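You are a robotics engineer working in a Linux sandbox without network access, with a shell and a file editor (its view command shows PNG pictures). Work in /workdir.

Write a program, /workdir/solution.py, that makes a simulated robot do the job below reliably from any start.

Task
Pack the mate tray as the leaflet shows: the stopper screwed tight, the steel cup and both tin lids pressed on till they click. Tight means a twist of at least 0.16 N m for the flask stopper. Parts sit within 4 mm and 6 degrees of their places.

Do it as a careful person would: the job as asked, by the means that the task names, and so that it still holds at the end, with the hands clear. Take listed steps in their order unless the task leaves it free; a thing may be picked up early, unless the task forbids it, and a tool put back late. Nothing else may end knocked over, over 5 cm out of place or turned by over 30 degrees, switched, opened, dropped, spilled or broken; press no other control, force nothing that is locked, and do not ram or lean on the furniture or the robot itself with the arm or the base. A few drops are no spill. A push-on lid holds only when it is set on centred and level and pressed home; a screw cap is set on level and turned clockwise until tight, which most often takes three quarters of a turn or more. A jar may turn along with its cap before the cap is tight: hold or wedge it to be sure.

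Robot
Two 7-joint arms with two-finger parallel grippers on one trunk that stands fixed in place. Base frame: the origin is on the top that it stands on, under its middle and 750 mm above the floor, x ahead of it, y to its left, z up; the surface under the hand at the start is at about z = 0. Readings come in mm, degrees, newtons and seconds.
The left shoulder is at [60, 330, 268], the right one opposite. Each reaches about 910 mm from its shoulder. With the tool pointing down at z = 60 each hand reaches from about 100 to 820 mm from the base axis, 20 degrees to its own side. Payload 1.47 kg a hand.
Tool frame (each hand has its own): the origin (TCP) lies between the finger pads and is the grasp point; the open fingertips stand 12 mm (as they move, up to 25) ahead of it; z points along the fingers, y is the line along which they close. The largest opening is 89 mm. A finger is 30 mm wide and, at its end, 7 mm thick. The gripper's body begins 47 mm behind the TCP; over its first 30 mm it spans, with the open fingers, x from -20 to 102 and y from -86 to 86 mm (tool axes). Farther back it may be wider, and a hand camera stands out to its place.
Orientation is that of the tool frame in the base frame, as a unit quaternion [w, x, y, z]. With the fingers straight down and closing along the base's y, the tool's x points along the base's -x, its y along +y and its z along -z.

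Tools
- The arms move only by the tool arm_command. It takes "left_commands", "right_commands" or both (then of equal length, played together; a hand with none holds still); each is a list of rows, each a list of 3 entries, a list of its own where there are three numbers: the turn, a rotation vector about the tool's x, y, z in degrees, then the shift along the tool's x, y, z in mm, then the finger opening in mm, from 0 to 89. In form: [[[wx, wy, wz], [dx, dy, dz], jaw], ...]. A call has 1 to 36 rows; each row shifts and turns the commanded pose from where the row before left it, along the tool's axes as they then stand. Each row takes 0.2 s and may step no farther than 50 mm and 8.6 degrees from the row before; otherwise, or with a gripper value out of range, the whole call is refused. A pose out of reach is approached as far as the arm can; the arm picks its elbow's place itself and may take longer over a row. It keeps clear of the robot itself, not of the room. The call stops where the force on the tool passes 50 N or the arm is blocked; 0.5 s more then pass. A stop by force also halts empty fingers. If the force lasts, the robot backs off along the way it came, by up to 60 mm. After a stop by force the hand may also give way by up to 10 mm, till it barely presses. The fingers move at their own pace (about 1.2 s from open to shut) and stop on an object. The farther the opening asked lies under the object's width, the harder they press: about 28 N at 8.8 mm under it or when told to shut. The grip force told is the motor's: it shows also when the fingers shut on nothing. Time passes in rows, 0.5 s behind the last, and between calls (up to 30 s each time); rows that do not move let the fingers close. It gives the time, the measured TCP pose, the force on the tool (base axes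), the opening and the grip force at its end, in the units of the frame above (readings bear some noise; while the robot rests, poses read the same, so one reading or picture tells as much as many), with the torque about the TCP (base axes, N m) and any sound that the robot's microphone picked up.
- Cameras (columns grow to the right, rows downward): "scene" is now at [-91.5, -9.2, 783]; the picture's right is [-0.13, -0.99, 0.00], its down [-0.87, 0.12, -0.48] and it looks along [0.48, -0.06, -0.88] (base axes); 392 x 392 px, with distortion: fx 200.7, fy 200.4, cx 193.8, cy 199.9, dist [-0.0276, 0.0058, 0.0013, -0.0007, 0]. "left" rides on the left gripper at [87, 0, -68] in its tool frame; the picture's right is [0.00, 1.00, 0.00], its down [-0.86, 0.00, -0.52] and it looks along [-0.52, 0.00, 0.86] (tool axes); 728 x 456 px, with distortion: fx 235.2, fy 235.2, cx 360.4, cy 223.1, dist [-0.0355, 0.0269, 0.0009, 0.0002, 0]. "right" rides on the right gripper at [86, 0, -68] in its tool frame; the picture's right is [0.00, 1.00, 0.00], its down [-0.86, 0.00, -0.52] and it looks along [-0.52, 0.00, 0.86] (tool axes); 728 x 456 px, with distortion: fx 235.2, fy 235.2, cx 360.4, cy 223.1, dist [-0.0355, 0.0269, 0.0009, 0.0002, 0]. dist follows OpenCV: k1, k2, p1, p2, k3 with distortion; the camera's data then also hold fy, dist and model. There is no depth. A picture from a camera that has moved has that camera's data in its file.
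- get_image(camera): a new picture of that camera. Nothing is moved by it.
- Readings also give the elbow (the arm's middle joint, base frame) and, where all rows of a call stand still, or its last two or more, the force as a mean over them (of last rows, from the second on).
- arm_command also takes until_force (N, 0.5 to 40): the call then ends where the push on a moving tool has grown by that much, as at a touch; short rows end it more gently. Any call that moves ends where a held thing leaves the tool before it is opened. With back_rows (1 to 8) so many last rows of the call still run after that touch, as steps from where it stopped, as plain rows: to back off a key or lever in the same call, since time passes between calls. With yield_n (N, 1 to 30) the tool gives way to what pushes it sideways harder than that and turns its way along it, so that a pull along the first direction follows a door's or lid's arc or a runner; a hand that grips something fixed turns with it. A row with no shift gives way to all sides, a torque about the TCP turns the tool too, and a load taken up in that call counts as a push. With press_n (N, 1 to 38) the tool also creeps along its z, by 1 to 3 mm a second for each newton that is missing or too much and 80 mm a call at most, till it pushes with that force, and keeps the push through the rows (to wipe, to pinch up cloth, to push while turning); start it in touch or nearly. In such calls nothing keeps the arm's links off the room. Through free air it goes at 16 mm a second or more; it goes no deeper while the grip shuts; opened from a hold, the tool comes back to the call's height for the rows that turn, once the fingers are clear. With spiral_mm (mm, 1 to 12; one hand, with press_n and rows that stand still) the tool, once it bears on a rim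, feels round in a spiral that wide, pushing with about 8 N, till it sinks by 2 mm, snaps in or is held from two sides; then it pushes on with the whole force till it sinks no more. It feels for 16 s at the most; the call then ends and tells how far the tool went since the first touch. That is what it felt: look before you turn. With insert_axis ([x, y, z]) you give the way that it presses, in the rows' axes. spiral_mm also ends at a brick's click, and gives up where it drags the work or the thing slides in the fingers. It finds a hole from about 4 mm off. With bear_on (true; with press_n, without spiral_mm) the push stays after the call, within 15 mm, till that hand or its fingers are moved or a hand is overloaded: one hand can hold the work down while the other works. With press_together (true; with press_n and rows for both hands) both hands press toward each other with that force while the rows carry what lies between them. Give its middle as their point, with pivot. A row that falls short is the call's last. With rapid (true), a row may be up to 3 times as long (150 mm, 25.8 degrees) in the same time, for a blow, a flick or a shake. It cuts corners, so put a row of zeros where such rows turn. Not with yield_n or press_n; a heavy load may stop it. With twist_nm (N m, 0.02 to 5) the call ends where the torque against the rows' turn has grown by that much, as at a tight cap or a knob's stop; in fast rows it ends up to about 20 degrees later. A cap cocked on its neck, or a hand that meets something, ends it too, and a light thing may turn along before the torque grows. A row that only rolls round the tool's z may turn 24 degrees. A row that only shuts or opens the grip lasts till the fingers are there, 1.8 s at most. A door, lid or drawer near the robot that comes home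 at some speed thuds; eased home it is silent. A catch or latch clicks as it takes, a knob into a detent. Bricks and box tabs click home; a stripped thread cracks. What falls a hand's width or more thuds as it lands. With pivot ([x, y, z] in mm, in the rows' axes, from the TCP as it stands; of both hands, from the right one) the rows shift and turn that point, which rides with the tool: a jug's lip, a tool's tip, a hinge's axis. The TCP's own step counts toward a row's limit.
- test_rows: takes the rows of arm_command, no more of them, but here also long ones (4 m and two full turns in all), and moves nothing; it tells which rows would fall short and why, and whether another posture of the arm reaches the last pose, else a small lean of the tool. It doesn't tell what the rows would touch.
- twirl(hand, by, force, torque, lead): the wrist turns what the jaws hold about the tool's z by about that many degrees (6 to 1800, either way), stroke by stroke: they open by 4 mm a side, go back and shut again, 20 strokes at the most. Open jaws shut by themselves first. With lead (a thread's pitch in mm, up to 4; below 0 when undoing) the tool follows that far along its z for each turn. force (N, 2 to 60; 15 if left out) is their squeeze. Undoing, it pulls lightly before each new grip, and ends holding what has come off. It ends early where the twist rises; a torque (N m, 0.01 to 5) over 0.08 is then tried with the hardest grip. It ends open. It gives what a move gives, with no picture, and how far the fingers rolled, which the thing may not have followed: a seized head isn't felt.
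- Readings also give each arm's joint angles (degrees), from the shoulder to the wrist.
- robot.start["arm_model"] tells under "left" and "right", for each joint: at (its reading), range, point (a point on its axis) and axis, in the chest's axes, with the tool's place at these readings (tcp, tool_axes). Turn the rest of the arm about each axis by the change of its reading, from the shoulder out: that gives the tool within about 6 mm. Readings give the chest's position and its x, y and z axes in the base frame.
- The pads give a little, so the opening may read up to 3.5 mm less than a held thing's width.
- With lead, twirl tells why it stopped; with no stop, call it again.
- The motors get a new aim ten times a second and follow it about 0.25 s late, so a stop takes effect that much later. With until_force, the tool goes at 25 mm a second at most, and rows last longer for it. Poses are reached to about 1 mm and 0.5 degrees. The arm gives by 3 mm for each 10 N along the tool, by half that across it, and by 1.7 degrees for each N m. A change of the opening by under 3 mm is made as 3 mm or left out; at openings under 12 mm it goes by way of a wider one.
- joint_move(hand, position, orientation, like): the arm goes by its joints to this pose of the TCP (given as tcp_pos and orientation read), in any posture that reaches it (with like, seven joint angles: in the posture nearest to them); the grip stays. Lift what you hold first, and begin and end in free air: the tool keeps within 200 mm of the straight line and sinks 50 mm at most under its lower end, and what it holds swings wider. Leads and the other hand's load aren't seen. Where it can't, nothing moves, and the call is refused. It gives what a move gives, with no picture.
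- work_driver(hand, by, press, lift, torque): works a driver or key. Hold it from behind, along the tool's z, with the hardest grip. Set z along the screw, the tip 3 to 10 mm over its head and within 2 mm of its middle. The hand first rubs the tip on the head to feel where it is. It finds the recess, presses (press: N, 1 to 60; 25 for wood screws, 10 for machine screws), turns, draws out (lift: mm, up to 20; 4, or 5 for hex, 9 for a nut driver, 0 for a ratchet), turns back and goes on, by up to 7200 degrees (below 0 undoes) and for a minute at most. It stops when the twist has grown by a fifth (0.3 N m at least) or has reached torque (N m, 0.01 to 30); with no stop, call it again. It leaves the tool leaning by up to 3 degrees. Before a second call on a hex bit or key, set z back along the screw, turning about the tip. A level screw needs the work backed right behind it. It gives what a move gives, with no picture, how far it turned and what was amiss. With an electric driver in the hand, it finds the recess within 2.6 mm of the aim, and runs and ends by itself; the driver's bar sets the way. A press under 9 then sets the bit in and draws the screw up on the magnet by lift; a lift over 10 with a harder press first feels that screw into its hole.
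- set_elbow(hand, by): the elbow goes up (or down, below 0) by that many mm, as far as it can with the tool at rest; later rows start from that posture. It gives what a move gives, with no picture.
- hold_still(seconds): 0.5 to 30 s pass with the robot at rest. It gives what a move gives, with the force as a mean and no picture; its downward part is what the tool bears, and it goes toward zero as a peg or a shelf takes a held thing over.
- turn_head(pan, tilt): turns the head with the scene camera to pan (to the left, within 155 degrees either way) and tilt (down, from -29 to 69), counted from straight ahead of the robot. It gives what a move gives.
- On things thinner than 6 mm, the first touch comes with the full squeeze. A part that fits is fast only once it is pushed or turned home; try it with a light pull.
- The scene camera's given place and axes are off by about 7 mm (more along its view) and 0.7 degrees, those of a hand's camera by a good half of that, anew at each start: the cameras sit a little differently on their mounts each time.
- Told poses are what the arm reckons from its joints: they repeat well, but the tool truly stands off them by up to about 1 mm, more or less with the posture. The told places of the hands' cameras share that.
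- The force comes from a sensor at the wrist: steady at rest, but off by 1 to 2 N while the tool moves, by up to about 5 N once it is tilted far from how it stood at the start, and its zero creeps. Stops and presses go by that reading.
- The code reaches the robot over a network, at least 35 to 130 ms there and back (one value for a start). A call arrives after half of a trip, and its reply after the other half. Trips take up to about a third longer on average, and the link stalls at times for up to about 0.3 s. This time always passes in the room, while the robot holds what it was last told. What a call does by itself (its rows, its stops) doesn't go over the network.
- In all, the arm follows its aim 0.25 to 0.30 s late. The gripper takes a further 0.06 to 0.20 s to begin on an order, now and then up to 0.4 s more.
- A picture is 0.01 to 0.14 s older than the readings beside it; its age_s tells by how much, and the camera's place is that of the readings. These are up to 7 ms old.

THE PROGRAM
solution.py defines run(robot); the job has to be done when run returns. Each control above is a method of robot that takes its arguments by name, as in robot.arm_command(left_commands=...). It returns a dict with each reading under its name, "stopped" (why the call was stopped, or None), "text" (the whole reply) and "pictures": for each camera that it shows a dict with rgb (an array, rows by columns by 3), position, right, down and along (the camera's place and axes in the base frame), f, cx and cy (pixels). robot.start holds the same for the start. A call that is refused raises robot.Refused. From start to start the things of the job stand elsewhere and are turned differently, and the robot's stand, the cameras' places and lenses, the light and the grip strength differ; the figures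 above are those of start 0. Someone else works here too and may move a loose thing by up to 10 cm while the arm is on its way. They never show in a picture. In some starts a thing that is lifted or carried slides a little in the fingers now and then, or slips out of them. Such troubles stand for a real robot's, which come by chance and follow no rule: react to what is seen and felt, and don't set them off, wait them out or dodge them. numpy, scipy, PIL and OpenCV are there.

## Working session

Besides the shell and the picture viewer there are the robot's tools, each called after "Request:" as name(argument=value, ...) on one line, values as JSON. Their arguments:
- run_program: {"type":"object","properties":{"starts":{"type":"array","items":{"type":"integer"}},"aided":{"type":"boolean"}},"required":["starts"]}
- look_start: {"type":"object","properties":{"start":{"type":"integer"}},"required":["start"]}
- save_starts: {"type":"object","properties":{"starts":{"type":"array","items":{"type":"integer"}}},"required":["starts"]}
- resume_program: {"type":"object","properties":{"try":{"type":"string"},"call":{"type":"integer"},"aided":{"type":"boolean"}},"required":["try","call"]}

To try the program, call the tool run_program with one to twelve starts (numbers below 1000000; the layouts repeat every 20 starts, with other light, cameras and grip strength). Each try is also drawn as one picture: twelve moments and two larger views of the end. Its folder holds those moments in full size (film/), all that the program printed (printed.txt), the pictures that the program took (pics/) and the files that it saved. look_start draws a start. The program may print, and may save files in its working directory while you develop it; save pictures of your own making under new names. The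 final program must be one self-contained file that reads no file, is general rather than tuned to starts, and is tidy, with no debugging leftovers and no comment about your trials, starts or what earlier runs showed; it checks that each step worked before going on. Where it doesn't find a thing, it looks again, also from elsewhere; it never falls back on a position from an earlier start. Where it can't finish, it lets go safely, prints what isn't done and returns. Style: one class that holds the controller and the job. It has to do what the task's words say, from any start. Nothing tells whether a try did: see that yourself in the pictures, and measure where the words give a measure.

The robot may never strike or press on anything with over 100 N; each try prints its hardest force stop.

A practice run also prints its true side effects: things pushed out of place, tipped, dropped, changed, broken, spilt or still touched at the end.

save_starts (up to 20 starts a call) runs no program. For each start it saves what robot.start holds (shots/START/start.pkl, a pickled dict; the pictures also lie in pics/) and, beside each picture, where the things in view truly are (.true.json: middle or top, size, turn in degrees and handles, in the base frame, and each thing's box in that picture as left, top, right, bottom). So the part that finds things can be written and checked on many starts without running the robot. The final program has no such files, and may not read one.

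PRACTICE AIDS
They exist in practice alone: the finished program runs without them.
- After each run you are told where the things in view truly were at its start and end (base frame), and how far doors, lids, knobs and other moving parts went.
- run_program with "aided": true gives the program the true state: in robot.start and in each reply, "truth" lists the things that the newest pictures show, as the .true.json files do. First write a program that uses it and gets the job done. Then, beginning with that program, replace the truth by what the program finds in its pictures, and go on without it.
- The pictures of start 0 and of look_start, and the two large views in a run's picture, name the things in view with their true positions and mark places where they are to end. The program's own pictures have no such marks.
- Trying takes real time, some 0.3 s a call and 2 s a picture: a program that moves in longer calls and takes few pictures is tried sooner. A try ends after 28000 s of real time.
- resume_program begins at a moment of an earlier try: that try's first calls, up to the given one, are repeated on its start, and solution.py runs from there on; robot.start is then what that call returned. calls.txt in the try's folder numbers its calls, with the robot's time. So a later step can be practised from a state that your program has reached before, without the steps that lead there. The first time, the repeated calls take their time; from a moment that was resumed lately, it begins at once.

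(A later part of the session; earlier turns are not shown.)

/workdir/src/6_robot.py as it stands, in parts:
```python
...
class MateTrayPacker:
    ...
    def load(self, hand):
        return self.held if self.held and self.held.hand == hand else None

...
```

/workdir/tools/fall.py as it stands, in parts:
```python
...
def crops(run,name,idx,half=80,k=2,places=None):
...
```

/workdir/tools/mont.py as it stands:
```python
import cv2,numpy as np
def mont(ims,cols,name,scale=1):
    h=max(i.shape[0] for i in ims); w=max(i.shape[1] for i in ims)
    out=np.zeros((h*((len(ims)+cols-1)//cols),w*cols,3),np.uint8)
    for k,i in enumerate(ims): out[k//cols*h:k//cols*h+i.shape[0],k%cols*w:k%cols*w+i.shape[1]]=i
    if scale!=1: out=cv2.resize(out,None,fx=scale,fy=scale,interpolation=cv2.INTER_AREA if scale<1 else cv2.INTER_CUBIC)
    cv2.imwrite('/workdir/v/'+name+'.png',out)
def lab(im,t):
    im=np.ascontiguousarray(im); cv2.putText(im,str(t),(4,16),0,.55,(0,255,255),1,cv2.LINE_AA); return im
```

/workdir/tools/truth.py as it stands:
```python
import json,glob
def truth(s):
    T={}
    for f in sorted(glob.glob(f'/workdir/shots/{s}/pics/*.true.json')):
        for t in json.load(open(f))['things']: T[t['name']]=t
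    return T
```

```bash
cd /workdir; cat dev/common.py; cat dev/aided.py; cat tools/build.py
```

```text
import pickle,time,os,json
NAMES={'mate tray':'tray','small gourd':'gourd','small yerba tin':'yerba tin','small sugar tin':'sugar tin','small flask':'flask','steel straw':'straw','straw brush':'brush','yerba tin lid':'yerba lid','sugar tin lid':'sugar lid','flask stopper':'stopper','steel cup':'cup','drilled block':'block','divider stand':'stand','cracker box':'carton'}
def poses(things):
    out={}
    for t in things:
        T=pose(*t['centre'][:2],t['foot_top_z'][0],0,0,t['yaw']); n=NAMES.get(t['name'],t['name'])
        out[n]=T@pose(0,1) if n=='straw' else T
    return out
LOG=open('log.txt','w')
def log(*a): print(*a,file=LOG,flush=True)
def six(T): return np.round(np.r_[T[:3,3],turn_of(T)],1).tolist()
class Spy:
    def __init__(s,robot): s.r=robot; s.start=robot.start; s.Refused=robot.Refused; s.n=0; s.truth={}; s.pics=[]; s.inhand=None; s.note(robot.start)
    def note(s,r):
        if 'left_orientation' in r: s.last=r
        for t in r.get('truth') or []:
            o=s.truth.get(t['name']); n=NAMES.get(t['name'],t['name'])
            if o and n!=s.handled() and (np.abs(np.subtract(o['centre'],t['centre'])).max()>4 or abs(o['tilt']-t['tilt'])>4): log('  SHIFT',n,o['centre'],o['yaw'],'->',t['centre'],t['yaw'],'tilt',t['tilt'])
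            s.truth[t['name']]=t
            if n==s.handled():
                h=s.hand(); w,x,y,z=s.last[h+'_orientation']; loc=Rotation.from_quat([x,y,z,w]).inv().apply(np.subtract(t['centre'],s.last[h+'_tcp_pos']))
                if s.inhand and s.inhand[:2]==(n,h) and np.abs(loc-s.inhand[2]).max()>2.5: log('  SLIDE',n,np.round(loc-s.inhand[2],1),'tilt',t['tilt'],'call',s.n)
                if not s.inhand or s.inhand[:2]!=(n,h) or np.abs(loc-s.inhand[2]).max()>2.5: s.inhand=n,h,loc
        if not s.handled(): s.inhand=None
    def handled(s): return None
    def __getattr__(s,k):
        def f(**a):
            s.n+=1
            try: r=getattr(s.r,k)(**a)
            except s.r.Refused as e: log('   #%d'%s.n,k,'REFUSED',e); raise
            s.note(r)
            if k=='get_image': s.pics.append(r['pictures'][a['camera']]); return r
            h=a.get('hand') or ('left' if 'left_commands' in a else 'right')
            if k not in('hold_still','test_rows'):
                o={x:v for x,v in a.items() if 'commands' not in x and x not in('position','orientation','like','hand')}
                extra={x:v for x,v in r.items() if x not in s.start and x not in('pictures','text','truth') and 'allow' not in x and 'stopped' not in x and 'mean' not in x and 'stops so' not in x}
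                log('   #%d %.1f'%(s.n,r['time_s']),k[:5],h[0],len(a.get(h+'_commands',[])) or '',o or '',r[h+'_tcp_pos'],'F',r[h+'_ft_force'],'Tz',r[h+'_ft_torque'][2],'o',r[h+'_opening'],(r['stopped'] or '').split(';')[0].replace('the force on the tool changed by as much as was asked','touch'),extra or '', np.round(r[h+'_joint angles']).astype(int).tolist() if k=='joint_move' else '')
            return r
        return f
exec(open('/workdir/dev/common.py').read())
BACK={v:k for k,v in NAMES.items()}
class Dev(MateTrayPacker):
    def vs(s,name,T):
        t=s.robot.truth.get(BACK.get(name,name))
        if not t: return None
        if t['tilt']>3: return np.round(apply(T,SHAPES[name].middle)-t['centre'],1).tolist(),'tilt %.0f/%.0f'%(lean_of(T),t['tilt'])
        P=poses([t])[name]; return np.round(T[:3,3]-P[:3,3],1).tolist(),round(wrap(yaw_of(T)-yaw_of(P),SHAPES[name].repeat or 1e-9))
    def look(s,hand):
        v=super().look(hand); p=dict(s.robot.pics.pop()); p['png']=cv2.imencode('.png',p.pop('rgb'))[1]
        pickle.dump(dict(pic=p,hand=hand,tool=s.tool(hand),opening=s.now[hand+'_opening'],places=dict(s.places),seats=dict(s.seats),tables=dict(s.tables),held=s.held and dict(vars(s.held)),mounts=dict(s.mounts),truth=dict(s.robot.truth),step=s.step,packed=list(s.packed),now={k:v for k,v in s.now.items() if k not in('pictures','text','truth')}),s.looks); s.looks.flush(); s.nl+=1
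        return v
    def measure(s,views,name,*a):
        r=super().measure(views,name,*a)
        log('  measure',name,'look',s.nl-1,'moved',six(inverse(s.places[name])@r[0]),'seen %d share %.2f'%r[1:],'vs truth',s.vs(name,r[0])); return r
    def sightings(s,views,name,area,fallen):
        r=list(super().sightings(views,name,area,fallen))
        if s.step!='survey': log('  find',name,'fallen' if fallen else 'standing','look',s.nl-1,[('%.2f %.2f'%(e.colours,e.edges),s.vs(name,e.place)) for e in r])
        return r
    def measure_held(s,view):
        old=s.held.pose; r=super().measure_held(view); P=pose(z=12)
        log('  held',s.held.name,'look',s.nl-1,'moved',six(inverse(P)@s.held.pose@inverse(old)@P),r,'vs truth',s.vs(s.held.name,s.tool(s.held.hand)@s.held.pose)); return r
    def find(s,views,name,*a,**k):
        r=super().find(views,name,*a,**k)
        if s.step!='survey': log('  find result',name,r,r and s.vs(name,s.places[name]))
        return r
    def push(s,plan):
        log('  NUDGE',plan.hand,np.round(plan.first[:3,3]),np.round(plan.last[:3,3])); super().push(plan)
    def hand_over(s,plan):
        log('  HANDOVER cost %.1f'%plan.cost,six(plan.place)); super().hand_over(plan)
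    def sink(s,home,depth):
        r=super().sink(home,depth); log('  short by %.1f'%(s.tool(s.held.hand)[2,3]-home[2,3]),s.held.name,r,s.now[s.held.hand+'_ft_torque']); return r
    def take(s,plan):
        log('  PLAN',plan.name,plan.hand,'cost %.1f'%plan.cost,'lean %.0f'%lean_of(s.places[plan.name]@inverse(plan.pose)@DOWN),'grip %.0f'%lean_of(plan.pose@DOWN),np.round(s.places[plan.name][:3,3])); super().take(plan)
        if plan.name in s.drops: s.drop(plan,s.drops.pop(plan.name))
    def drop(s,plan,how):
        hand,name=plan.hand,plan.name; rnd=np.random.default_rng(int(abs(s.robot.start['right_tcp_pos'][0])*10)+len(name)+SEED)
        if how=='any': how=rnd.choice(['lift','carry'])
        if how=='lift': s.move(hand,raised(s.aims[hand],rnd.uniform(0,25))@pose(*rnd.normal(0,2,2),0,*rnd.normal(0,4,2)))
        elif how=='carry':
            s.rise(hand); a=s.angles(hand); b=angles_for(s.arms[hand],s.aloft(hand,plan.goal@inverse(plan.pose),s.held)); u=rnd.uniform(0,.8)
            s.swing_to(hand,posture(s.arms[hand],a+u*(b-a))[0]@pose(0,0,0,*rnd.normal(0,5,2)))
        else:
            spot=s.free_spots(name)[0]; s.travel(hand,raised(spot,how[0]+130)@pose(rz=yaw_of(s.scene()[name]))@inverse(plan.pose)); s.move(hand,s.aims[hand]@pose(rx=how[1],ry=how[2]))
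            g=s.aims[hand]
            while apply(g@s.held.pose,SHAPES[name].skin)[:,2].min()>how[0] and s.room(raised(g,-10),89,s.held)>25: g=raised(g,-10)
            s.move(hand,g)
        log('DROP',name,how); s.play(hand,[[*STILL,min(s.held.width+12,89)]]); s.call('hold_still',seconds=2.0); raise RuntimeError('test drop')
    def touch_top(s,h,n):
        r=super().touch_top(h,n); log('  top of',n,'%.1f'%r); return r
    def report(s,t): log('TROUBLE',s.step,t); ONLY or print(s.step,':',str(t)[:90])
    def keep(s,tag):
        log('KEEP',tag,'call',s.robot.n); s.t=s.now['time_s']; s.states[tag]=pickle.dumps({k:v for k,v in vars(s).items() if k in('t','places','mounts','jaws','held','packed','arms','aims','seats','tables','calibrated','attempt','failures','clicked')}); pickle.dump(s.states,open('states.pkl','wb'))
    def pack(s,name):
        if name in s.packed or ONLY and name not in ONLY: return True
        if STOP and list(STEPS).index(name)>list(STEPS).index(STOP): raise Exception('stop')
        s.step=name; log('==',name,s.now['time_s']); s.keep(name); r=super().pack(name)
        if ONLY: log('RESULT',name,r); print(name,r)
        if ONLY and not r:
            try: s.get_clear()
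            except RuntimeError: pass
            if s.held: return False
        return r or bool(ONLY)
    def recover(s,name):
        s.keep('recover%d'%s.robot.n); super().recover(name)
    def survey(s):
        if RESUME:
            import glob
            C=[(t,pickle.loads(b)) for f in glob.glob('/workdir/runs/%s*/states.pkl'%RESUME) for t,b in pickle.load(open(f,'rb')).items()]
            tag,st=min(C,key=lambda c: sum(np.abs(c[1]['aims'][h]-s.tool(h)).max() for h in OTHER)+abs(c[1].get('t',s.now['time_s'])-s.now['time_s'])+(sum(np.abs(c[1]['arms'][h].base-s.arms[h].base).max() for h in OTHER)>1)*0); log('RESUME',tag); vars(s).update(st)
            if tag.startswith('recover'): s.step=[n for n in STEPS if n not in s.packed and (not ONLY or n in ONLY)][0]; s.recover(s.step)
            return
        r=super().survey(); log({h:six(T) for h,T in s.mounts.items()}); log({n:(s.vs(n,s.places[n]),round(float(r[n][1]),2)) for n in r})
RESUME=None
STOP=None
ONLY=None
SEED=0
DROPS={}
def run(robot):
    robot.start.setdefault('arm_model',pickle.load(open('/workdir/shots/0/start.pkl','rb'))['arm_model'])
    d=Dev(Spy(robot)); d.looks=open('looks.pkl','wb'); d.nl=0; d.states={}; d.step='survey'; d.robot.handled=lambda: d.held and d.held.name; d.robot.hand=lambda: d.held.hand; d.drops=dict(DROPS)
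    try: d.run()
    except Exception as e:
        import traceback; log(traceback.format_exc()); print('ERR',d.step,repr(e))
    import resource; log('END packed',len(d.packed),'cpu %.0f'%time.process_time(),'MB',resource.getrusage(0).ru_maxrss//1024)
import sys,glob
files=sorted(glob.glob('/workdir/src/[0-9]*.py'))
code=''.join(open(f).read() for f in files)
if len(sys.argv)>1: code+='\n\n'+open('/workdir/dev/'+sys.argv[1]+'.py').read()
for a in sys.argv[2:]: code=code.replace('\n'+a.split('=')[0]+'=','\n'+a+' #',1)
open('/workdir/solution.py','w').write(code); print(len(code.splitlines()),'lines')
```

```bash
cd /workdir; sed -n 153,215p runs/039_start92/log.txt | cut -c1-260; cat src/4_seeing.py
```

```text
== yerba tin 375.0
KEEP yerba tin call 188
  PLAN yerba tin right cost 1.0 lean 0 grip 0 [ 426. -276.    0.]
   #189 378.5 arm_c r 3  [387.5, -3.9, 225.0] F [0.2, 0.4, 0.0] Tz 0.0 o 65.7   
   #190 382.7 joint r   [426.4, -275.4, 224.7] F [0.2, 0.6, 0.1] Tz 0.01 o 65.7   [10, -19, -2, 136, -1, 62, -103]
  measure yerba tin look 44 moved [-0.0, -1.4, -0.0, 0.0, -0.0, -0.0] seen 272 share 0.59 vs truth ([0.2, -0.2, 0.0], 0)
   #193 388.4 arm_c r 18 {'until_force': 5} [425.7, -274.1, 140.0] F [0.0, 0.0, 0.1] Tz 0.01 o 79.5   
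  measure yerba tin look 45 moved [-0.0, -0.3, -0.0, 0.0, 0.0, 0.2] seen 262 share 0.68 vs truth ([0.2, 0.1, 0.0], 0)
   #196 390.7 joint r   [426.6, -274.1, 139.7] F [0.0, 0.0, 0.4] Tz 0.0 o 79.5   [11, -12, -2, 145, 0, 47, -103]
   #197 393.8 arm_c r 12 {'until_force': 5} [425.8, -274.2, 79.5] F [-0.4, -0.2, 0.0] Tz 0.01 o 79.5   
  measure yerba tin look 46 moved [-0.3, 0.2, 0.0, -0.0, 0.0, 0.4] seen 257 share 0.68 vs truth ([0.5, -0.1, 0.0], 1)
   #200 397.1 arm_c r 1  [426.1, -274.1, 79.8] F [-0.1, 0.0, 0.4] Tz 0.01 o 56.4   
   #201 398.8 arm_c r 5  [426.3, -274.1, 140.1] F [-0.1, 0.1, -1.3] Tz 0.0 o 56.4   
  SLIDE yerba tin [ -5.  -93.5 196.3] tilt 5 call 202
   #202 400.4 arm_c r 4  [425.7, -273.8, 280.0] F [-0.6, -0.2, 0.4] Tz 0.0 o 38.7 stopped in row 4 (right hand): the held thing left the tool {'heard': 'thud'} 
TROUBLE yerba tin the right hand fell short: stopped in row 4 (right hand): the held thing left the tool; the commanded pose is now the measured one
KEEP recover202 call 202
  SLIDE yerba tin [ 2.2 26.6  4.2] tilt 0 call 203
   #203 401.3 joint r   [425.6, -273.8, 279.9] F [0.0, 0.0, 0.2] Tz 0.0 o 0.0   [11, -21, -2, 129, -1, 72, -103]
   #204 402.1 arm_c r 1  [425.6, -273.8, 279.8] F [-0.1, 0.0, 0.1] Tz 0.0 o 0.0   
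   #205 403.4 arm_c r 1  [425.6, -273.8, 279.8] F [-0.1, 0.0, 0.0] Tz 0.0 o 30.0   
   #206 406.4 joint r   [425.9, -273.5, 223.9] F [-0.1, 0.0, 0.5] Tz 0.01 o 30.0   [7, -19, 1, 136, 0, 62, 0]
   #209 411.1 joint r   [425.8, -273.7, 224.1] F [0.2, -0.2, 0.4] Tz 0.0 o 30.0   [6, -19, 2, 137, 1, 62, 119]
   #212 418.1 joint r   [425.8, -273.3, 224.3] F [0.1, 0.2, 0.0] Tz 0.01 o 30.0   [10, -19, -1, 137, 0, 62, -120]
  find yerba tin standing look 49 [('0.67 0.66', ([-0.4, -0.9, -0.0], -1)), ('0.59 0.64', ([-0.4, -0.9, -0.0], 53))]
  find yerba tin fallen look 49 [('0.64 0.56', ([-0.4, -1.2, -0.5], 0)), ('0.64 0.65', ([-0.4, -0.9, -0.0], -1)), ('0.53 0.02', ([13.4, -14.3, 37.4], 36)), ('0.53 0.15', ([-2.8, -26.8, 28.2], 27)), ('0.52 0.14', ([20.1, 11.1, 30.1], -78)), ('0.52 0.17', ([25.3
  find result yerba tin True ([-0.4, -0.9, -0.0], -1)
  measure tray look 49 moved [0.3, -0.2, -0.0, -0.0, 0.0, -0.0] seen 337 share 0.93 vs truth ([-0.2, -1.4, 0.0], 0)
  measure flask look 49 moved [0.1, 1.4, -0.0, 0.0, -0.0, 0.0] seen 48 share 0.96 vs truth ([-0.0, 1.0, -0.0], 0)
  measure block look 49 moved [-0.8, 0.3, -0.0, -0.0, -0.0, 0.3] seen 240 share 0.76 vs truth ([-0.4, -0.6, 0.0], 0)
  measure stand look 49 moved [0.7, -0.8, -0.0, 0.0, 0.0, -0.2] seen 283 share 0.68 vs truth ([-0.1, -1.6, -0.0], 0)
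  measure sugar lid look 49 moved [-1.0, 0.4, -0.0, -0.0, -0.0, 0.0] seen 283 share 0.52 vs truth ([-1.5, -0.3, -0.0], 0)
  measure yerba lid look 49 moved [0.4, 0.7, 0.0, -0.0, -0.0, -0.0] seen 192 share 0.71 vs truth ([-1.4, -0.5, 0.0], 0)
  measure stopper look 49 moved [-0.4, 0.7, -0.0, 0.0, -0.0, 0.0] seen 181 share 0.87 vs truth ([-0.5, -0.0, 0.0], 0)
  measure cup look 49 moved [-5.8, 0.9, -0.0, 0.0, -0.0, 0.0] seen 12 share 0.58 vs truth ([-5.6, -1.5, -0.0], 0)
  PLAN yerba tin right cost 0.9 lean 0 grip 0 [ 365. -302.   -0.]
   #215 427.0 joint r   [364.3, -301.7, 224.3] F [0.0, 0.1, 0.1] Tz 0.0 o 30.0   [6, -33, 0, 147, 0, 66, -84]
  measure yerba tin look 50 moved [0.9, -0.1, -0.0, -0.0, -0.0, 1.2] seen 271 share 0.63 vs truth ([0.5, -0.8, -0.0], 0)
   #218 432.6 arm_c r 18 {'until_force': 5} [364.9, -302.0, 140.0] F [0.3, 0.2, 0.1] Tz 0.0 o 80.1   
  measure yerba tin look 51 moved [-0.4, -0.1, -0.0, -0.0, -0.0, 0.3] seen 261 share 0.73 vs truth ([0.1, -1.0, -0.0], 0)
   #221 434.9 joint r   [365.0, -301.8, 139.1] F [0.1, 0.1, 0.5] Tz 0.01 o 80.1   [6, -25, -1, 157, -1, 48, -85]
   #222 437.9 arm_c r 12 {'until_force': 5} [365.1, -301.8, 79.6] F [0.4, 0.0, 0.6] Tz 0.01 o 80.1   
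  measure yerba tin look 52 moved [0.0, -0.2, 0.0, -0.0, -0.0, -0.5] seen 258 share 0.66 vs truth ([0.2, -1.2, -0.0], 0)
   #225 441.4 arm_c r 1  [365.0, -301.8, 79.6] F [0.5, -0.1, 0.5] Tz 0.0 o 56.4   
   #226 443.1 arm_c r 5  [364.9, -301.6, 140.0] F [-0.2, 0.2, -1.0] Tz 0.0 o 56.4   
   #227 444.6 arm_c r 4  [364.5, -301.6, 278.4] F [0.3, 0.1, -1.0] Tz 0.01 o 56.4   
   #228 446.5 joint r   [377.1, 58.3, 279.0] F [0.3, 0.1, -0.6] Tz 0.01 o 56.4   [43, 4, 8, 104, -1, 72, -33]
  held yerba tin look 53 moved [0.0, 0.0, -0.5, 0.0, -0.0, 0.0] True vs truth ([-0.5, -0.5, 0.6], 1)
  measure tray look 53 moved [-0.1, 0.5, 0.0, 0.0, 0.0, 0.0] seen 277 share 0.95 vs truth ([-0.4, -0.9, 0.0], 0)
   #231 454.0 arm_c r 27 {'until_force': 5} [377.1, 57.0, 143.8] F [0.2, -0.1, -0.8] Tz 0.0 o 56.4   
  held yerba tin look 54 moved [0.0, -0.2, 0.0, -0.0, 0.1, 0.0] True vs truth ([-0.8, -0.9, 1.0], 1)
  measure tray look 54 moved [0.1, 0.2, 0.0, -0.0, -0.0, -0.1] seen 224 share 0.92 vs truth ([-0.2, -0.8, 0.0], 0)
   #234 456.3 joint r   [377.4, 57.3, 139.1] F [-0.3, -0.2, -0.9] Tz 0.0 o 56.4   [49, 12, 2, 118, -1, 50, -34]
   #235 462.1 arm_c r 32 {'until_force': 3} [377.5, 57.9, 87.7] F [0.0, 0.0, 0.6] Tz 0.01 o 56.4 stopped in row 26 (right hand): touch  
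  short by 0.6 yerba tin True [-0.03, 0.03, 0.01]
   #236 463.2 arm_c r 2  [377.5, 57.8, 87.6] F [0.7, 0.7, 8.4] Tz -0.02 o 56.4   
   #237 464.2 arm_c r 2  [377.3, 57.5, 87.7] F [-0.4, -0.8, 1.0] Tz 0.01 o 56.4   
   #238 465.3 arm_c r 1  [377.3, 57.5, 87.7] F [0.0, -0.2, -0.1] Tz 0.0 o 65.7   
   #239 466.7 arm_c r 4  [376.9, 57.3, 147.5] F [0.2, 0.0, -0.1] Tz 0.0 o 65.7   
  measure yerba tin look 55 moved [-0.2, -0.1, 0.0, 0.0, 0.0, -1.3] seen 233 share 0.77 vs truth ([-0.1, -0.7, 0.0], -1)
== sugar lid 467.9
KEEP sugar lid call 241
  PLAN sugar lid right cost 3.3 lean 0 grip 0 [ 280. -237.   -0.]


# ---------------------------------------------------------------- measuring by edges

MOUNT_LEEWAY = (2.0, 2.0, 5.0, 0.6, 0.6, 0.6)


def view_of(picture, hand, screens):
    """A picture with its camera; screens are the (shape, pose) of the robot's parts in front of it."""
    told = pose_from(picture["position"], [picture["right"], picture["down"], picture["along"]])
    image = cv2.GaussianBlur(picture["rgb"].astype(np.float32), (0, 0), 0.7)
    across, down = (cv2.Sobel(image, -1, *order) / 8 for order in ((1, 0), (0, 1)))
    slopes = np.dstack([(across * across).sum(2), (across * down).sum(2), (down * down).sum(2)])
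    return Record(hand=hand, told=told, camera=told, image=image, slopes=slopes, screens=screens,
                  lens=(picture["f"], picture["fy"], picture["cx"], picture["cy"], *picture["dist"]))


def in_picture(view, pixels):
    height, width = view.image.shape[:2]
    return ((pixels > 5) & (pixels < (width - 6, 0.88 * height))).all(-1)


def in_sight(view, points, places, own=None):
    """Which points the picture shows, with neither the robot nor a thing in front of them."""
    eye = view.camera[:3, 3]
    seen = in_picture(view, project(view.lens, view.camera, points))
    screens = [(solids, place, 2.0) for solids, place in view.screens]
    screens += [(SHAPES[name].solids, place, -0.8 if name == own else 1.5) for name, place in places.items()]
    for solids, place, grow in screens:
        if seen.any():
            back = inverse(place)
            seen[seen] = ~hidden_by(solids, apply(back, eye), apply(back, points[seen]), grow)
    return seen


def edges_seen(view, name, places):
    """A thing's edges that a picture shows, in the base frame."""
    model, place = SHAPES[name], places[name]
    eye = apply(inverse(place), view.camera[:3, 3])
    outlines = belly_edges if name == "gourd" else flank_edges
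    edges = np.vstack(model.edges + [edge for flank in model.flanks for edge in outlines(flank, eye)])
    if "divider" in name:
        for side in (-8, 8):  # a face that is only grazed shows no edges of its own
            edges = edges[~hidden_by(model.solids, eye + (0, side, 0), edges[:, :3], -0.1)]
    edges = np.c_[apply(place, edges[:, :3]), edges[:, 3:] @ place[:3, :3].T]
    return edges[in_sight(view, edges[:, :3], places, name)]


def without_edges(view, places, but):
    """The view with the edges of all things but one blotted out, so that they aren't taken for that one's."""
    slopes = view.slopes.copy()
    for name in places:
        if name != but and SHAPES[name].edges:
            for pixel in project(view.lens, view.camera, edges_seen(view, name, places)[:, :3]):
                cv2.circle(slopes, np.rint(pixel).astype(int).tolist(), 3, (0, 0, 0), -1)
    return Record(**{**vars(view), "slopes": slopes})


def trace(view, points, directions):
    """The pixels of edge points, and the edge's direction in the picture."""
    pixels = project(view.lens, view.camera, points)
    along = project(view.lens, view.camera, points + 0.5 * directions) - pixels
    return pixels, along / (np.linalg.norm(along, axis=-1, keepdims=True) + 1e-9)


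def lattice(spans, pitches):
    """All shifts and turns within the spans, at these pitches."""
    steps = [np.arange(-(span // pitch), span // pitch + 1) * pitch for span, pitch in zip(spans, pitches)]
    return np.stack(np.meshgrid(*steps), -1).reshape(-1, 6)


def best_shift(views, name, places, pivot, shifts):
    """A thing's pose after that one of the shifts with which its edges best cover those in the pictures."""
    moves = pivot @ np.array([pose(*shift) for shift in shifts]) @ inverse(pivot)
    scores = -0.1 * np.linalg.norm(shifts, axis=1)
    for view in views:
        edges = edges_seen(view, name, places)
        if len(edges):
            edges = edges[::len(edges) // 150 + 1]
            turns = moves[:, :3, :3].transpose(0, 2, 1)
            pixels, along = trace(view, edges[:, :3] @ turns + moves[:, None, :3, 3], edges[:, 3:] @ turns)
            xx, xy, yy = np.moveaxis(sample(view.slopes, pixels), -1, 0)
            u, v = np.moveaxis(along, -1, 0)
            lengthwise = np.maximum(xx * u * u + 2 * xy * u * v + yy * v * v, 0)
            crosswise = np.sqrt(np.maximum(xx + yy - lengthwise, 0))
            scores += np.maximum((crosswise - 2 * np.sqrt(lengthwise)) / (crosswise + 10), 0).sum(1)
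    return moves[scores.argmax()] @ places[name]


def match_edges(view, edges, reach):
    """Where the picture has the edges: each point's offset, whether there is an edge, and how
    the offset changes as the point moves. Offsets are in pixels, or near the camera in 0.7 mm."""
    pixels, along = trace(view, edges[:, :3], edges[:, 3:])
    unit = np.maximum(0.7 * view.lens[0] / apply(inverse(view.camera), edges[:, :3])[:, 2:], 1)
    normal = along[:, ::-1] * (-1, 1) * unit
    steps = np.arange(-reach - 0.5, reach + 0.51, 0.25)
    probes = pixels[:, None] + steps[:, None] * normal[:, None]
    strip = sum(sample(view.image, probes + side * along[:, None]) for side in (-1, 0, 1)) / 3
    contrast = np.linalg.norm(strip[:, 4:] - strip[:, :-4], axis=2)
    peak, top = contrast.argmax(1), contrast.max(1)
    near = np.abs(np.arange(contrast.shape[1]) - peak[:, None]) <= np.minimum(
        np.minimum(peak, contrast.shape[1] - 1 - peak), 4)[:, None]
    weights = np.maximum(contrast - 0.8 * top[:, None], 0) * near + 1e-9
    offsets = weights @ steps[2:-2] / weights.sum(1)
    blotted = sample(view.slopes, (pixels + offsets[:, None] * normal)[None])[0].sum(1) == 0
    found = (peak > 0) & (peak < contrast.shape[1] - 1) & (top > 5) & ~blotted
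    gains = np.stack([((project(view.lens, view.camera, edges[:, :3] + 0.1 * axis) - pixels) * normal).sum(1)
                      for axis in np.eye(3)], 1) / (0.1 * unit ** 2)
    return offsets, found, gains


def leverage(pivot, points, gains):
    """How the offsets change with a shift and a turn about the pivot's axes."""
    local = gains @ pivot[:3, :3]
    return np.c_[local, np.radians(np.cross(apply(inverse(pivot), points), local))]


def fit_edges(views, places, loose, reaches=(2.5, 2, 1.5, 1.5), mounts=None):
    """Moves things in `places` till their edges lie on those in the pictures.

    loose gives for each of them a pivot and how far it may be off about the pivot's
    axes. With mounts, the cameras' seats on the hands are fitted too. Returns for each
    thing how many edge points are in sight and what share of them the pictures confirm.
    """
    keys = list(loose) + list(mounts or ())
    leeway = np.concatenate([loose[key][1] if key in loose else MOUNT_LEEWAY for key in keys]) + 1e-4
    columns = {key: slice(6 * index, 6 * index + 6) for index, key in enumerate(keys)}
    total = np.zeros(len(leeway))
    for reach in reaches:
        slopes, offsets, weights = [np.zeros((0, len(total)))], [np.zeros(0)], [np.zeros(0)]
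        counts = {name: np.zeros(2) for name in loose}
        for view in views:
            for name, (pivot, _) in loose.items():
                edges = edges_seen(view, name, places)
                if len(edges) < 6:
                    continue
                offset, found, gains = match_edges(view, edges, reach)
                counts[name] += len(edges), (found & (np.abs(offset) < 0.8)).sum()
                slope = np.zeros((len(edges), len(total)))
                slope[:, columns[name]] = leverage(pivot, edges[:, :3], gains)
                if view.hand in columns:
                    slope[:, columns[view.hand]] = -leverage(view.camera, edges[:, :3], gains)
                slopes.append(slope[found])
                offsets.append(offset[found])
                weights.append(np.full(found.sum(), 8 * min(1, 60 / len(edges))))
        slopes, offsets, weights = np.vstack(slopes), np.concatenate(offsets), np.concatenate(weights)
        step = np.zeros(len(total))
        for scale in (reach, reach / 2, reach / 4, reach / 4):
            weighted = slopes.T * (weights / (1 + ((offsets - slopes @ step) / scale) ** 2))
            step = np.linalg.solve(weighted @ slopes + np.diag(leeway ** -2.0),
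                                   weighted @ offsets - total / leeway ** 2)
        total += step
        for name, (pivot, _) in loose.items():
            places[name] = pivot @ pose(*step[columns[name]]) @ inverse(pivot) @ places[name]
        for hand in mounts or ():
            mounts[hand] = mounts[hand] @ pose(*step[columns[hand]])
            for view in views:
                view.camera = view.told @ mounts[view.hand]
    return {name: (seen, confirmed / max(seen, 1)) for name, (seen, confirmed) in counts.items()}
```

```bash
cd /workdir; cat src/5_finding.py; cat tools/show.py tools/c.py tools/o.py tools/fall.py
```

```text
# ---------------------------------------------------------------- finding by colours

# Each colour's middle and spread, in the terms of tints_of.
COLOURS = {
    "table": ((0.0, 0.0, -0.28), (0.025, 0.03, 0.19)),
    "black": ((-0.1, 0.15, -1.3), (0.08, 0.12, 0.55)),
    "blue": ((-0.26, 0.4, -0.8), (0.09, 0.11, 0.45)),
    "brass": ((0.11, -0.6, -0.35), (0.11, 0.22, 0.5)),
    "carton": ((0.25, -0.33, -0.4), (0.05, 0.06, 0.4)),
    "cherry": ((0.29, 0.0, -0.5), (0.09, 0.13, 0.45)),
    "green": ((-0.52, -0.25, -0.5), (0.14, 0.14, 0.45)),
    "label": ((-0.08, 0.11, 0.1), (0.09, 0.09, 0.4)),
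    "leaf": ((-0.2, -0.2, -0.25), (0.04, 0.05, 0.3)),
    "orange": ((0.24, -0.33, -0.7), (0.06, 0.1, 0.35)),
    "pale": ((0.04, -0.1, 0.0), (0.05, 0.09, 0.5)),
    "red": ((0.7, 0.12, -0.4), (0.14, 0.14, 0.45)),
    "shaded": ((0.25, 0.02, -1.05), (0.13, 0.15, 0.4)),
    "steel": ((-0.15, 0.24, 0.15), (0.05, 0.07, 0.4)),
    "teal": ((-0.56, 0.24, -0.5), (0.16, 0.09, 0.4)),
    "white": ((-0.16, 0.23, 0.35), (0.04, 0.05, 0.25)),
    "yellow": ((0.11, -0.88, -0.3), (0.07, 0.22, 0.4)),
}
WHOLE_TABLE = (-60, -720), (720, 720)


def area_around(place, reach):
    return np.add(place[:2, 3], [[-reach], [reach]])


def table_colour(views):
    """The table's colour in one camera's pictures."""
    points = np.array([(x, y, 0.0) for x in range(120, 481, 15) for y in range(-390, 391, 15)])
    return np.median(np.vstack([sample(view.image, project(view.lens, view.camera, points)[None])[0]
                                [in_sight(view, points, {})] for view in views]), axis=0)


def tints_of(image, table):
    """A picture's red and blue against its green, and its brightness, all measured from the table's nearby."""
    tints = cv2.transform(np.log((image + 6) / (table + 6)), np.array([[1, -1, 0], [0, -1, 1], [1 / 3] * 3]))
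    coarse, around = tints[4::8, 4::8], 0
    for _ in range(3):
        bare = colour_map(coarse - around, "table")[..., None]
        sums = cv2.GaussianBlur(np.dstack([coarse * bare, bare]), (0, 0), 8)
        around = sums[..., :3] / (sums[..., 3:] + 0.01)
    return tints - cv2.resize(around, image.shape[1::-1])


def colour_map(tints, colour):
    """How much each pixel is of that colour, from 0 to 1."""
    middle, spread = np.float32(COLOURS[colour])
    misfit = cv2.transform(tints, np.c_[np.diag(1 / spread), -middle / spread])
    share = 1 / (1 + cv2.pow(dot(misfit, misfit) / 7, 3))
    return share if colour in ("table", "label") else share * (1 - colour_map(tints, "table"))


def clear_map(view, places):
    """Which pixels show neither the robot nor one of these things."""
    height, width = view.image.shape[:2]
    fx, fy, cx, cy, *distortion = view.lens
    pixels = np.stack(np.meshgrid(np.arange(2.0, width, 4), np.arange(2.0, height, 4)), -1)
    rays = cv2.undistortPoints(pixels.reshape(-1, 1, 2), np.array([[fx, 0, cx], [0, fy, cy], [0, 0, 1]]),
                               np.array(distortion))[:, 0]
    rays = np.c_[rays, np.ones(len(rays))] @ view.camera[:3, :3].T
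    ends = view.camera[:3, 3] + rays * (view.camera[2, 3] / np.maximum(-rays[:, 2:], 0.1))
    return cv2.resize(np.float32(in_sight(view, ends, places)).reshape(pixels.shape[:2]), (width, height))


def likeness(views, maps, spots, poses):
    """How well the pictures show each colour at its spots, for a thing at each of the poses."""
    shares, counts = [], []
    for colour, local in spots.items():
        points = local[:, :3] @ poses[:, :3, :3].transpose(0, 2, 1) + poses[:, None, :3, 3]
        facings = local[:, 3:] @ poses[:, :3, :3].transpose(0, 2, 1)
        sums = np.zeros((len(poses), 2))
        for view, pixels in zip(views, maps[colour]):
            rays = view.camera[:3, 3] - points
            distance = np.sqrt(dot(rays, rays))
            weights = np.maximum(dot(rays, facings) / distance, 0) * np.minimum(400 / distance, 1) ** 2
            sums += (weights[:, None] @ sample(pixels, project(view.lens, view.camera, points)))[:, 0]
        matching, seen = sums.T / (60 * len(local))
        shares.append((matching + 0.2) / (seen + 1) + 0.03)
        counts.append(seen / (seen + 1) + 1e-3 if counts else np.ones(len(poses)))
    return np.exp(np.average(np.log(shares), axis=0, weights=counts))


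def freedom_of(name, level):
    """How far a thing may be shifted and turned for each mm that its outline moves.

    One that is known to rest in a level pose can only slide and spin.
    """
    model = SHAPES[name]
    if level is None:
        return np.r_[1, 1, 1, np.full(3, 60 / np.linalg.norm(model.high - model.middle))]
    reach = np.linalg.norm(level[:2, :3] * (model.high - model.middle))
    return np.r_[1, 1, 0, 0, 0, 60 / reach if model.repeat or abs(level[2, 2]) < 0.5 else 0]


def scatter(poses, pivot, shifts):
    """The poses, each shifted and turned about a point of the thing."""
    moved = poses.copy()
    moved[:, :3, :3] = Rotation.from_rotvec(shifts[:, 3:], degrees=True).as_matrix() @ poses[:, :3, :3]
    moved[:, :3, 3] += shifts[:, :3] + (poses - moved)[:, :3, :3] @ pivot
    return moved


def guesses(name, area, fallen, random, count=1000):
    """Random poses in the area: upright, or anyhow but mostly flat on some side."""
    poses = np.tile(np.eye(4), (count, 1, 1))
    poses[:, :2, 3] = random.uniform(*area, (count, 2))
    if fallen:
        tips = Rotation.from_rotvec(random.normal(0, 0.7, (count, 3)) * random.random((count, 1)) ** 3)
        poses[:, :3, :3] = (tips * Rotation.create_group("O")[random.integers(24, size=count)]).as_matrix()
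    if fallen or SHAPES[name].repeat:
        turns = Rotation.from_rotvec(np.outer(random.uniform(-np.pi, np.pi, count), (0, 0, 1)))
        poses[:, :3, :3] = turns.as_matrix() @ poses[:, :3, :3]
    return poses


def height_map(places):
    """The tops of the things, at 2 mm a pixel; rows run along y."""
    heights = np.zeros((1000, 1000), np.float32)
    outlines = [apply(place, skin_of([solid], 12)) for name, place in places.items() if SHAPES[name].spots
                for solid in SHAPES[name].solids]
    for points in sorted(outlines, key=lambda each: each[:, 2].max()):
        cv2.fillConvexPoly(heights, cv2.convexHull(np.int32(points[:, :2] / 2 + 500.5)), float(points[:, 2].max()))
    return cv2.erode(heights, None)


def drop(name, poses, heights):
    """Lowers a part at each of the poses till it touches something; tells how likely it is to stay like that."""
    model = SHAPES[name]
    points = model.skin @ poses[:, :3, :3].transpose(0, 2, 1) + poses[:, None, :3, 3]
    poses[:, 2, 3] += (sample(heights, points[..., :2] / 2 + 500) - points[..., 2]).max(1)
    return np.exp(((model.high - model.middle).min() - np.ptp(points[..., 2], axis=1) / 2) / 150)


def levelled(name, place, heights):
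    """The nearest pose in which a part lies level on a side or an end."""
    up, middle = place[2, :3], apply(place, SHAPES[name].middle)
    side = up * ((1, 1, 0) if "divider" not in name and abs(up[2]) < 0.7 else np.abs(up) == np.abs(up).max())
    turn = Rotation.align_vectors([(0, 0, 1)], [place[:3, :3] @ side])[0].as_rotvec(degrees=True)
    poses = (pose(*middle, *turn) @ pose(*-middle) @ place)[None]
    drop(name, poses, heights)
    return poses[0]


def resting(name, place, others):
    """How well a part at this pose rests on the table or on the other things, from 0 to 1."""
    gap = apply(place, SHAPES[name].skin)[:, 2].min()
    if gap > 0:
        things = [(SHAPES[other], where) for other, where in others.items()]
        gap = max(room_around(SHAPES[name], place, things, gap), 0)
    return 1 / (1 + (gap / 5) ** 4)


def distinct(name, poses, scores, count):
    """The best of the poses that are clearly different from each other."""
    model = SHAPES[name]
    probes = np.array([(0, 0, 0), (0, 0, model.high[2]), (model.high[0] if model.repeat else 0, 0, 0)])
    points = probes @ poses[:, :3, :3].transpose(0, 2, 1) + poses[:, None, :3, 3]
    if model.repeat == 180:
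        points[:, 2] = np.abs(points[:, 2] - points[:, 0])
    left, chosen = np.argsort(-scores)[:3000], []
    while len(left) and len(chosen) < count:
        chosen.append(left[0])
        apart = (points[left] - points[left[0]]).reshape(len(left), -1)
        left = left[dot(apart, apart) > 30 ** 2]
    return poses[chosen], scores[chosen]


def search(views, tables, name, spots, area, known, heights=None):
    """The poses in the area at which the pictures best show a thing's colours, with their scores.

    With a map of heights, the thing may have fallen on them anyhow.
    """
    def rate(poses):
        return (drop(name, poses, heights) if fallen else 1) * likeness(views, maps, spots, poses)

    random, maps, fallen = np.random.default_rng(len(views)), {colour: [] for colour in spots}, heights is not None
    for view in views:
        tints, clear = tints_of(view.image, tables[view.hand]), 255 * clear_map(view, known)
        for colour in spots:
            maps[colour].append(np.uint8(np.dstack([colour_map(tints, colour) * clear, clear])))
    count = (2 + int(np.prod(np.diff(area, axis=0)) / 40000)) * (5 if fallen else 1)
    batches = [guesses(name, area, fallen, random) for _ in range(count)]
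    scores = np.concatenate([rate(poses) for poses in batches])
    poses, scores = distinct(name, np.vstack(batches), scores, 100)
    freedom = freedom_of(name, None if fallen else pose())
    for spread, count in ((12, 50), (9, 25), (6, 12), (4, 8), (3, 6), (2, 4), (1, 4)):
        shifts = random.normal(0, spread, (len(poses), 3000 // max(len(poses), 20), 6)) * freedom
        shifts[:, 0] = 0
        poses = scatter(poses.repeat(shifts.shape[1], 0), SHAPES[name].middle, shifts.reshape(-1, 6))
        poses, scores = distinct(name, poses, rate(poses), count + 4 * fallen)
    return poses, likeness(views, maps, spots, poses)


def refine(views, name, places, level):
    """Moves a thing that was found by its colours onto its edges; tells what share of them is confirmed."""
    random, freedom = np.random.default_rng(0), freedom_of(name, places[name] if level else None)
    for spread in (4, 3, 2, 1.5, 1):
        pivot = pose(*apply(places[name], SHAPES[name].middle))
        places[name] = best_shift(views, name, places, pivot,
                                  np.vstack([np.zeros(6), random.normal(0, spread, (300, 6))]) * freedom)
    seen, share = fit_edges(views, places, {name: (pivot, 2 * freedom)})[name]
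    return share * min(seen / 60, 1)
exec(open('/workdir/tools/base.py').read())
def load(run):
    f=open(f'/workdir/runs/{run}/looks.pkl','rb'); out=[]
    while True:
        try: o=pickle.load(f)
        except Exception: return out
        out+=o if isinstance(o,list) else [o]
def view(L):
    p=dict(L['pic']); p['rgb']=cv2.imdecode(p['png'],1)
    v=view_of(p,L["hand"],[(gripper_shape(max(11,round(L["opening"]))).solids[:-1],L['tool'])]); v.camera=v.told@L['mounts'][L['hand']]; v.rgb=p['rgb']; return v
def state(L):
    m=MateTrayPacker.__new__(MateTrayPacker); m.places=dict(L['places']); m.held=L['held'] and Record(**L['held']); m.now=L['now']; m.mounts=L['mounts']; m.packed=L['packed']; m.seats=dict(L.get('seats',{})); m.tables=L.get('tables'); m.calibrated=True; m.failures=[]; m.efforts={}; st=pickle.load(open('/workdir/shots/0/start.pkl','rb')); m.arms={h:arm_of(st,h) for h in OTHER}; return m
def draw(v,places,names,k=3,crop=None):
    im=cv2.resize(v.rgb[...,::-1].copy(),None,fx=k,fy=k,interpolation=cv2.INTER_CUBIC); U=[]
    for i,n in enumerate(names):
        E=edges_seen(v,n,places); uv=project(v.lens,v.camera,E[:,:3])*k+(k-1)/2; U.append(uv)
        for u,w in uv: cv2.circle(im,(int(u*16),int(w*16)),12,[(0,255,255),(255,0,255),(0,255,0)][i%3],-1,cv2.LINE_AA,4)
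    if crop: x0,y0,x1,y1=crop; im=im[y0*k:y1*k,x0*k:x1*k]
    return im
exec(open('/workdir/tools/fall.py').read())
D=pickle.load(open('runs/fall.pkl','rb')); ims=[]
half=int(sys.argv[1])
for key in sys.argv[2:]:
    d=D[[k for k in D if key in k][0]]
    for L in d['looks']:
        v=view(L); uv=project(v.lens,v.camera,np.array([d['truth']['centre']]))[0]
        x,y=int(np.clip(uv[0],half,728-half)),int(np.clip(uv[1],half,456-half))
        ims.append(lab(cv2.resize(v.rgb[y-half:y+half,x-half:x+half,::-1],(240,240),interpolation=cv2.INTER_CUBIC),key))
mont(ims,6 if len(ims)>3 else 3,'c')
# overlay of the best sighting (or given pose) on the case's views
exec(open('/workdir/tools/fall.py').read())
D=pickle.load(open('runs/fall.pkl','rb')); ims=[]
half=int(sys.argv[1]); S=int(sys.argv[2])
for arg in sys.argv[3:]:
    key,idx=arg.split(':'); d=D[[k for k in D if key in k][0]]; name,t=d['name'],d['truth']
    m=state(d['looks'][-1]); m.held=None; m.places.pop(name,None); m.seats.pop(name,None); V=[view(x) for x in d['looks']]
    if t['tilt']>178: P=pose(*t['centre'],rx=180)@pose(*-SHAPES[name].middle)
    else: P=m.likeliest(V,name,area_around(d['looks'][0]['tool'],230),True).place
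    for i in idx:
        v=V[int(i)]; uv=project(v.lens,v.camera,np.array([t['centre']]))[0]; k=5
        x,y=int(np.clip(uv[0],half,728-half)),int(np.clip(uv[1],half,456-half))
        im=draw(v,{**m.places,name:P},[name],k)
        ims.append(lab(cv2.resize(im[(y-half)*k:(y+half)*k,(x-half)*k:(x+half)*k],(S,S),interpolation=cv2.INTER_AREA),key))
mont(ims,3,'c')
exec(open('/workdir/tools/show.py').read())
BACK={v:k for k,v in NAMES.items()}
def crops(run,name,idx,half=80,k=2,places=None):
    Ls=load(run); ims=[]
    for i in idx:
        L=Ls[i]; t=Ls[idx[-1]]['truth'][BACK.get(name,name)]; v=view(L)
        uv=project(v.lens,v.camera,np.array([t['centre']]))[0]
        x,y=int(np.clip(uv[0],half,728-half)),int(np.clip(uv[1],half,456-half))
        im=draw(v,places,[name],k) if places else cv2.resize(v.rgb[...,::-1],None,fx=k,fy=k,interpolation=cv2.INTER_CUBIC)
        ims.append(lab(im[(y-half)*k:(y+half)*k,(x-half)*k:(x+half)*k],'%s %d'%(run[-2:],i)))
    return ims
```

```bash
cd /workdir; cat tools/base.py; cat > /tmp/a.py <<'E'
exec(open('/workdir/tools/fall.py').read())
Ls=load('043_start92'); print(len(Ls))
for i in (5,8,12,15,20): print(i,Ls[i]['truth']['yerba tin lid'])
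ims=[]
for idx in ([6,7,8],[10,11,12],[13,14,15]):
    ims+=crops('043_start92','yerba lid',idx,half=45,k=4)
mont(ims,3,'c')
E
python /tmp/a.py; grep -a "find yerba lid fallen look \(8\|15\)" runs/043_start92/log.txt
```

```text
import sys,pickle,glob,time; sys.path.insert(0,'/workdir/tools')
open('/tmp/all.py','w').write(''.join(open(f).read() for f in sorted(glob.glob('/workdir/src/[0-9]*.py')))); exec(compile(''.join(open(f).read() for f in sorted(glob.glob('/workdir/src/[0-9]*.py'))),'/tmp/all.py','exec'))
from truth import truth
from mont import mont,lab
NAMES={'mate tray':'tray','small gourd':'gourd','small yerba tin':'yerba tin','small sugar tin':'sugar tin','small flask':'flask','steel straw':'straw','straw brush':'brush','yerba tin lid':'yerba lid','sugar tin lid':'sugar lid','flask stopper':'stopper','steel cup':'cup','drilled block':'block','divider stand':'stand','cracker box':'carton'}
def poses(things):
    out={}
    for t in things:
        T=pose(*t['centre'][:2],t['foot_top_z'][0],0,0,t['yaw']); n=NAMES.get(t['name'],t['name'])
        out[n]=T@pose(0,1) if n=='straw' else T
    return out
62
5 {'name': 'yerba tin lid', 'centre': [389.0, -110.0, 15.0], 'size': [57.0, 57.0, 27.0], 'yaw': -142.0, 'tilt': 146, 'foot_top_z': [-18.0, 47.0]}
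8 {'name': 'yerba tin lid', 'centre': [389.0, -110.0, 15.0], 'size': [57.0, 57.0, 27.0], 'yaw': -142.0, 'tilt': 146, 'foot_top_z': [-18.0, 47.0]}
12 {'name': 'yerba tin lid', 'centre': [211.0, -43.0, 14.0], 'size': [57.0, 57.0, 27.0], 'yaw': 64.0, 'tilt': 180, 'foot_top_z': [0.0, 27.0]}
15 {'name': 'yerba tin lid', 'centre': [211.0, -43.0, 14.0], 'size': [57.0, 57.0, 27.0], 'yaw': 64.0, 'tilt': 180, 'foot_top_z': [0.0, 27.0]}
20 {'name': 'yerba tin lid', 'centre': [214.0, -46.0, 14.0], 'size': [57.0, 57.0, 27.0], 'yaw': 64.0, 'tilt': 180, 'foot_top_z': [0.0, 27.0]}
  find yerba lid fallen look 8 [('0.88 0.03', ([3.7, 0.1, 12.7], 'tilt 9/146')), ('0.88 0.28', ([0.3, -2.0, -2.0], 'tilt 0/146')), ('0.88 0.26', ([-1.3, 0.5, -4.5], 'tilt 159/146')), ('0.88 0.43', ([2.9, 0.3, -2.0], 'tilt 180/146')), ('0.85 0.35', ([-1.1, 1.0, -3.6], 'tilt 157/146')), ('0.85 0.45', ([2.8, 0.3, -2.0], 'tilt 180/146')), ('0.85 0.14', ([3.9, -1.0, 11.1], 'tilt 16/146')), ('0.85 0.27', ([0.5, -1.9, -2.0], 'tilt 0/146')), ('0.87 0.45', ([6.9, 0.7, 10.3], 'tilt 38/146')), ('0.87 0.27', ([0.5, -1.6, -2.0], 'tilt 0/146')), ('0.87 0.41', ([-2.3, -0.5, -1.2], 'tilt 140/146')), ('0.87 0.44', ([2.9, 0.3, -2.0], 'tilt 180/146')), ('0.85 0.05', ([2.4, 1.5, 11.4], 'tilt 12/146')), ('0.85 0.27', ([0.5, -1.9, -2.0], 'tilt 0/146')), ('0.85 0.46', ([1.3, -1.8, -1.7], 'tilt 161/146')), ('0.85 0.43', ([2.9, 0.3, -2.0], 'tilt 180/146')), ('0.83 0.45', ([-2.0, -0.8, -1.2], 'tilt 141/146')), ('0.83 0.20', ([-10.2, 1.6, 13.4], 'tilt 90/146')), ('0.83 0.44', ([6.9, 0.7, 10.4], 'tilt 38/146')), ('0.83 0.14', ([3.8, -1.7, 13.4], 'tilt 90/146')), ('0.81 0.46', ([6.9, 0.9, 10.5], 'tilt 38/146')), ('0.81 0.21', ([18.6, 6.7, 13.0], 'tilt 90/146')), ('0.81 0.25', ([-0.2, -0.4, 3.9], 'tilt 124/146')), ('0.81 0.17', ([6.7, -0.6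, 13.0], 'tilt 90/146')), ('0.77 0.39', ([2.5, -1.2, -2.1], 'tilt 168/146')), ('0.77 0.44', ([2.9, 0.3, -2.0], 'tilt 180/146')), ('0.77 0.02', ([1.9, 0.6, 10.7], 'tilt 4/146')), ('0.77 0.29', ([0.5, -1.7, -0.9], 'tilt 0/146')), ('0.73 0.02', ([8.2, 2.0, 7.0], 'tilt 63/146')), ('0.73 0.20', ([16.5, 2.7, 13.1], 'tilt 90/146')), ('0.73 0.11', ([-1.7, -1.5, 2.3], 'tilt 122/146')), ('0.73 0.16', ([-9.9, -2.5, 13.1], 'tilt 90/146'))]
  find yerba lid fallen look 15 [('0.89 0.07', ([0.9, -1.4, 10.4], 'tilt 8/180')), ('0.89 0.31', ([0.2, -2.1, -1.0], 'tilt 0/180')), ('0.89 0.25', ([-1.1, -1.9, -4.4], 'tilt 169/180')), ('0.89 0.29', ([0.0, -2.3, -1.0], 'tilt 180/180')), ('0.84 0.26', ([-1.1, -1.9, -4.4], 'tilt 169/180')), ('0.84 0.30', ([0.1, -1.7, -1.0], 'tilt 180/180')), ('0.84 0.07', ([0.9, -1.4, 10.5], 'tilt 8/180')), ('0.84 0.32', ([0.2, -2.1, -1.0], 'tilt 0/180')), ('0.84 0.07', ([0.9, -1.4, 10.5], 'tilt 8/180')), ('0.84 0.32', ([0.2, -2.2, -1.0], 'tilt 0/180')), ('0.84 0.26', ([-1.1, -1.9, -4.5], 'tilt 169/180')), ('0.84 0.29', ([0.3, -2.0, -1.0], 'tilt 180/180')), ('0.84 0.37', ([-4.9, -1.0, 11.1], 'tilt 28/180')), ('0.84 0.16', ([19.9, -9.3, 14.4], 'tilt 90/180')), ('0.84 0.21', ([1.1, -2.2, -4.5], 'tilt 166/180')), ('0.84 0.16', ([13.6, -6.2, 14.4], 'tilt 90/180')), ('0.83 0.12', ([1.3, -2.7, -5.3], 'tilt 162/180')), ('0.83 0.16', ([13.5, -6.5, 14.4], 'tilt 90/180')), ('0.83 0.31', ([-2.2, 0.0, 9.4], 'tilt 16/180')), ('0.83 0.15', ([20.2, -9.3, 14.4], 'tilt 90/180')), ('0.83 0.15', ([-0.7, -4.3, 11.3], 'tilt 15/180')), ('0.83 0.10', ([10.3, 7.8, 14.3], 'tilt 90/180')), ('0.83 0.23', ([-0.8, 1.0, -3.7], 'tilt 157/180')), ('0.83 0.19', ([-1.9, 13.8, 14.3], 'tilt 90/180')), ('0.81 0.33', ([-1.7, 1.1, 9.7], 'tilt 21/180')), ('0.81 0.17', ([-2.8, 14.6, 14.1], 'tilt 90/180')),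 ('0.81 0.03', ([1.0, -5.7, 12.4], 'tilt 139/180')), ('0.81 0.14', ([-0.5, 15.2, 14.1], 'tilt 90/180')), ('0.80 0.27', ([-0.5, -4.5, -3.1], 'tilt 153/180')), ('0.80 0.18', ([1.4, -19.8, 14.4], 'tilt 90/180')), ('0.80 0.34', ([-0.6, 1.5, 9.5], 'tilt 24/180')), ('0.80 0.15', ([-2.4, -16.8, 14.4], 'tilt 90/180'))]
```

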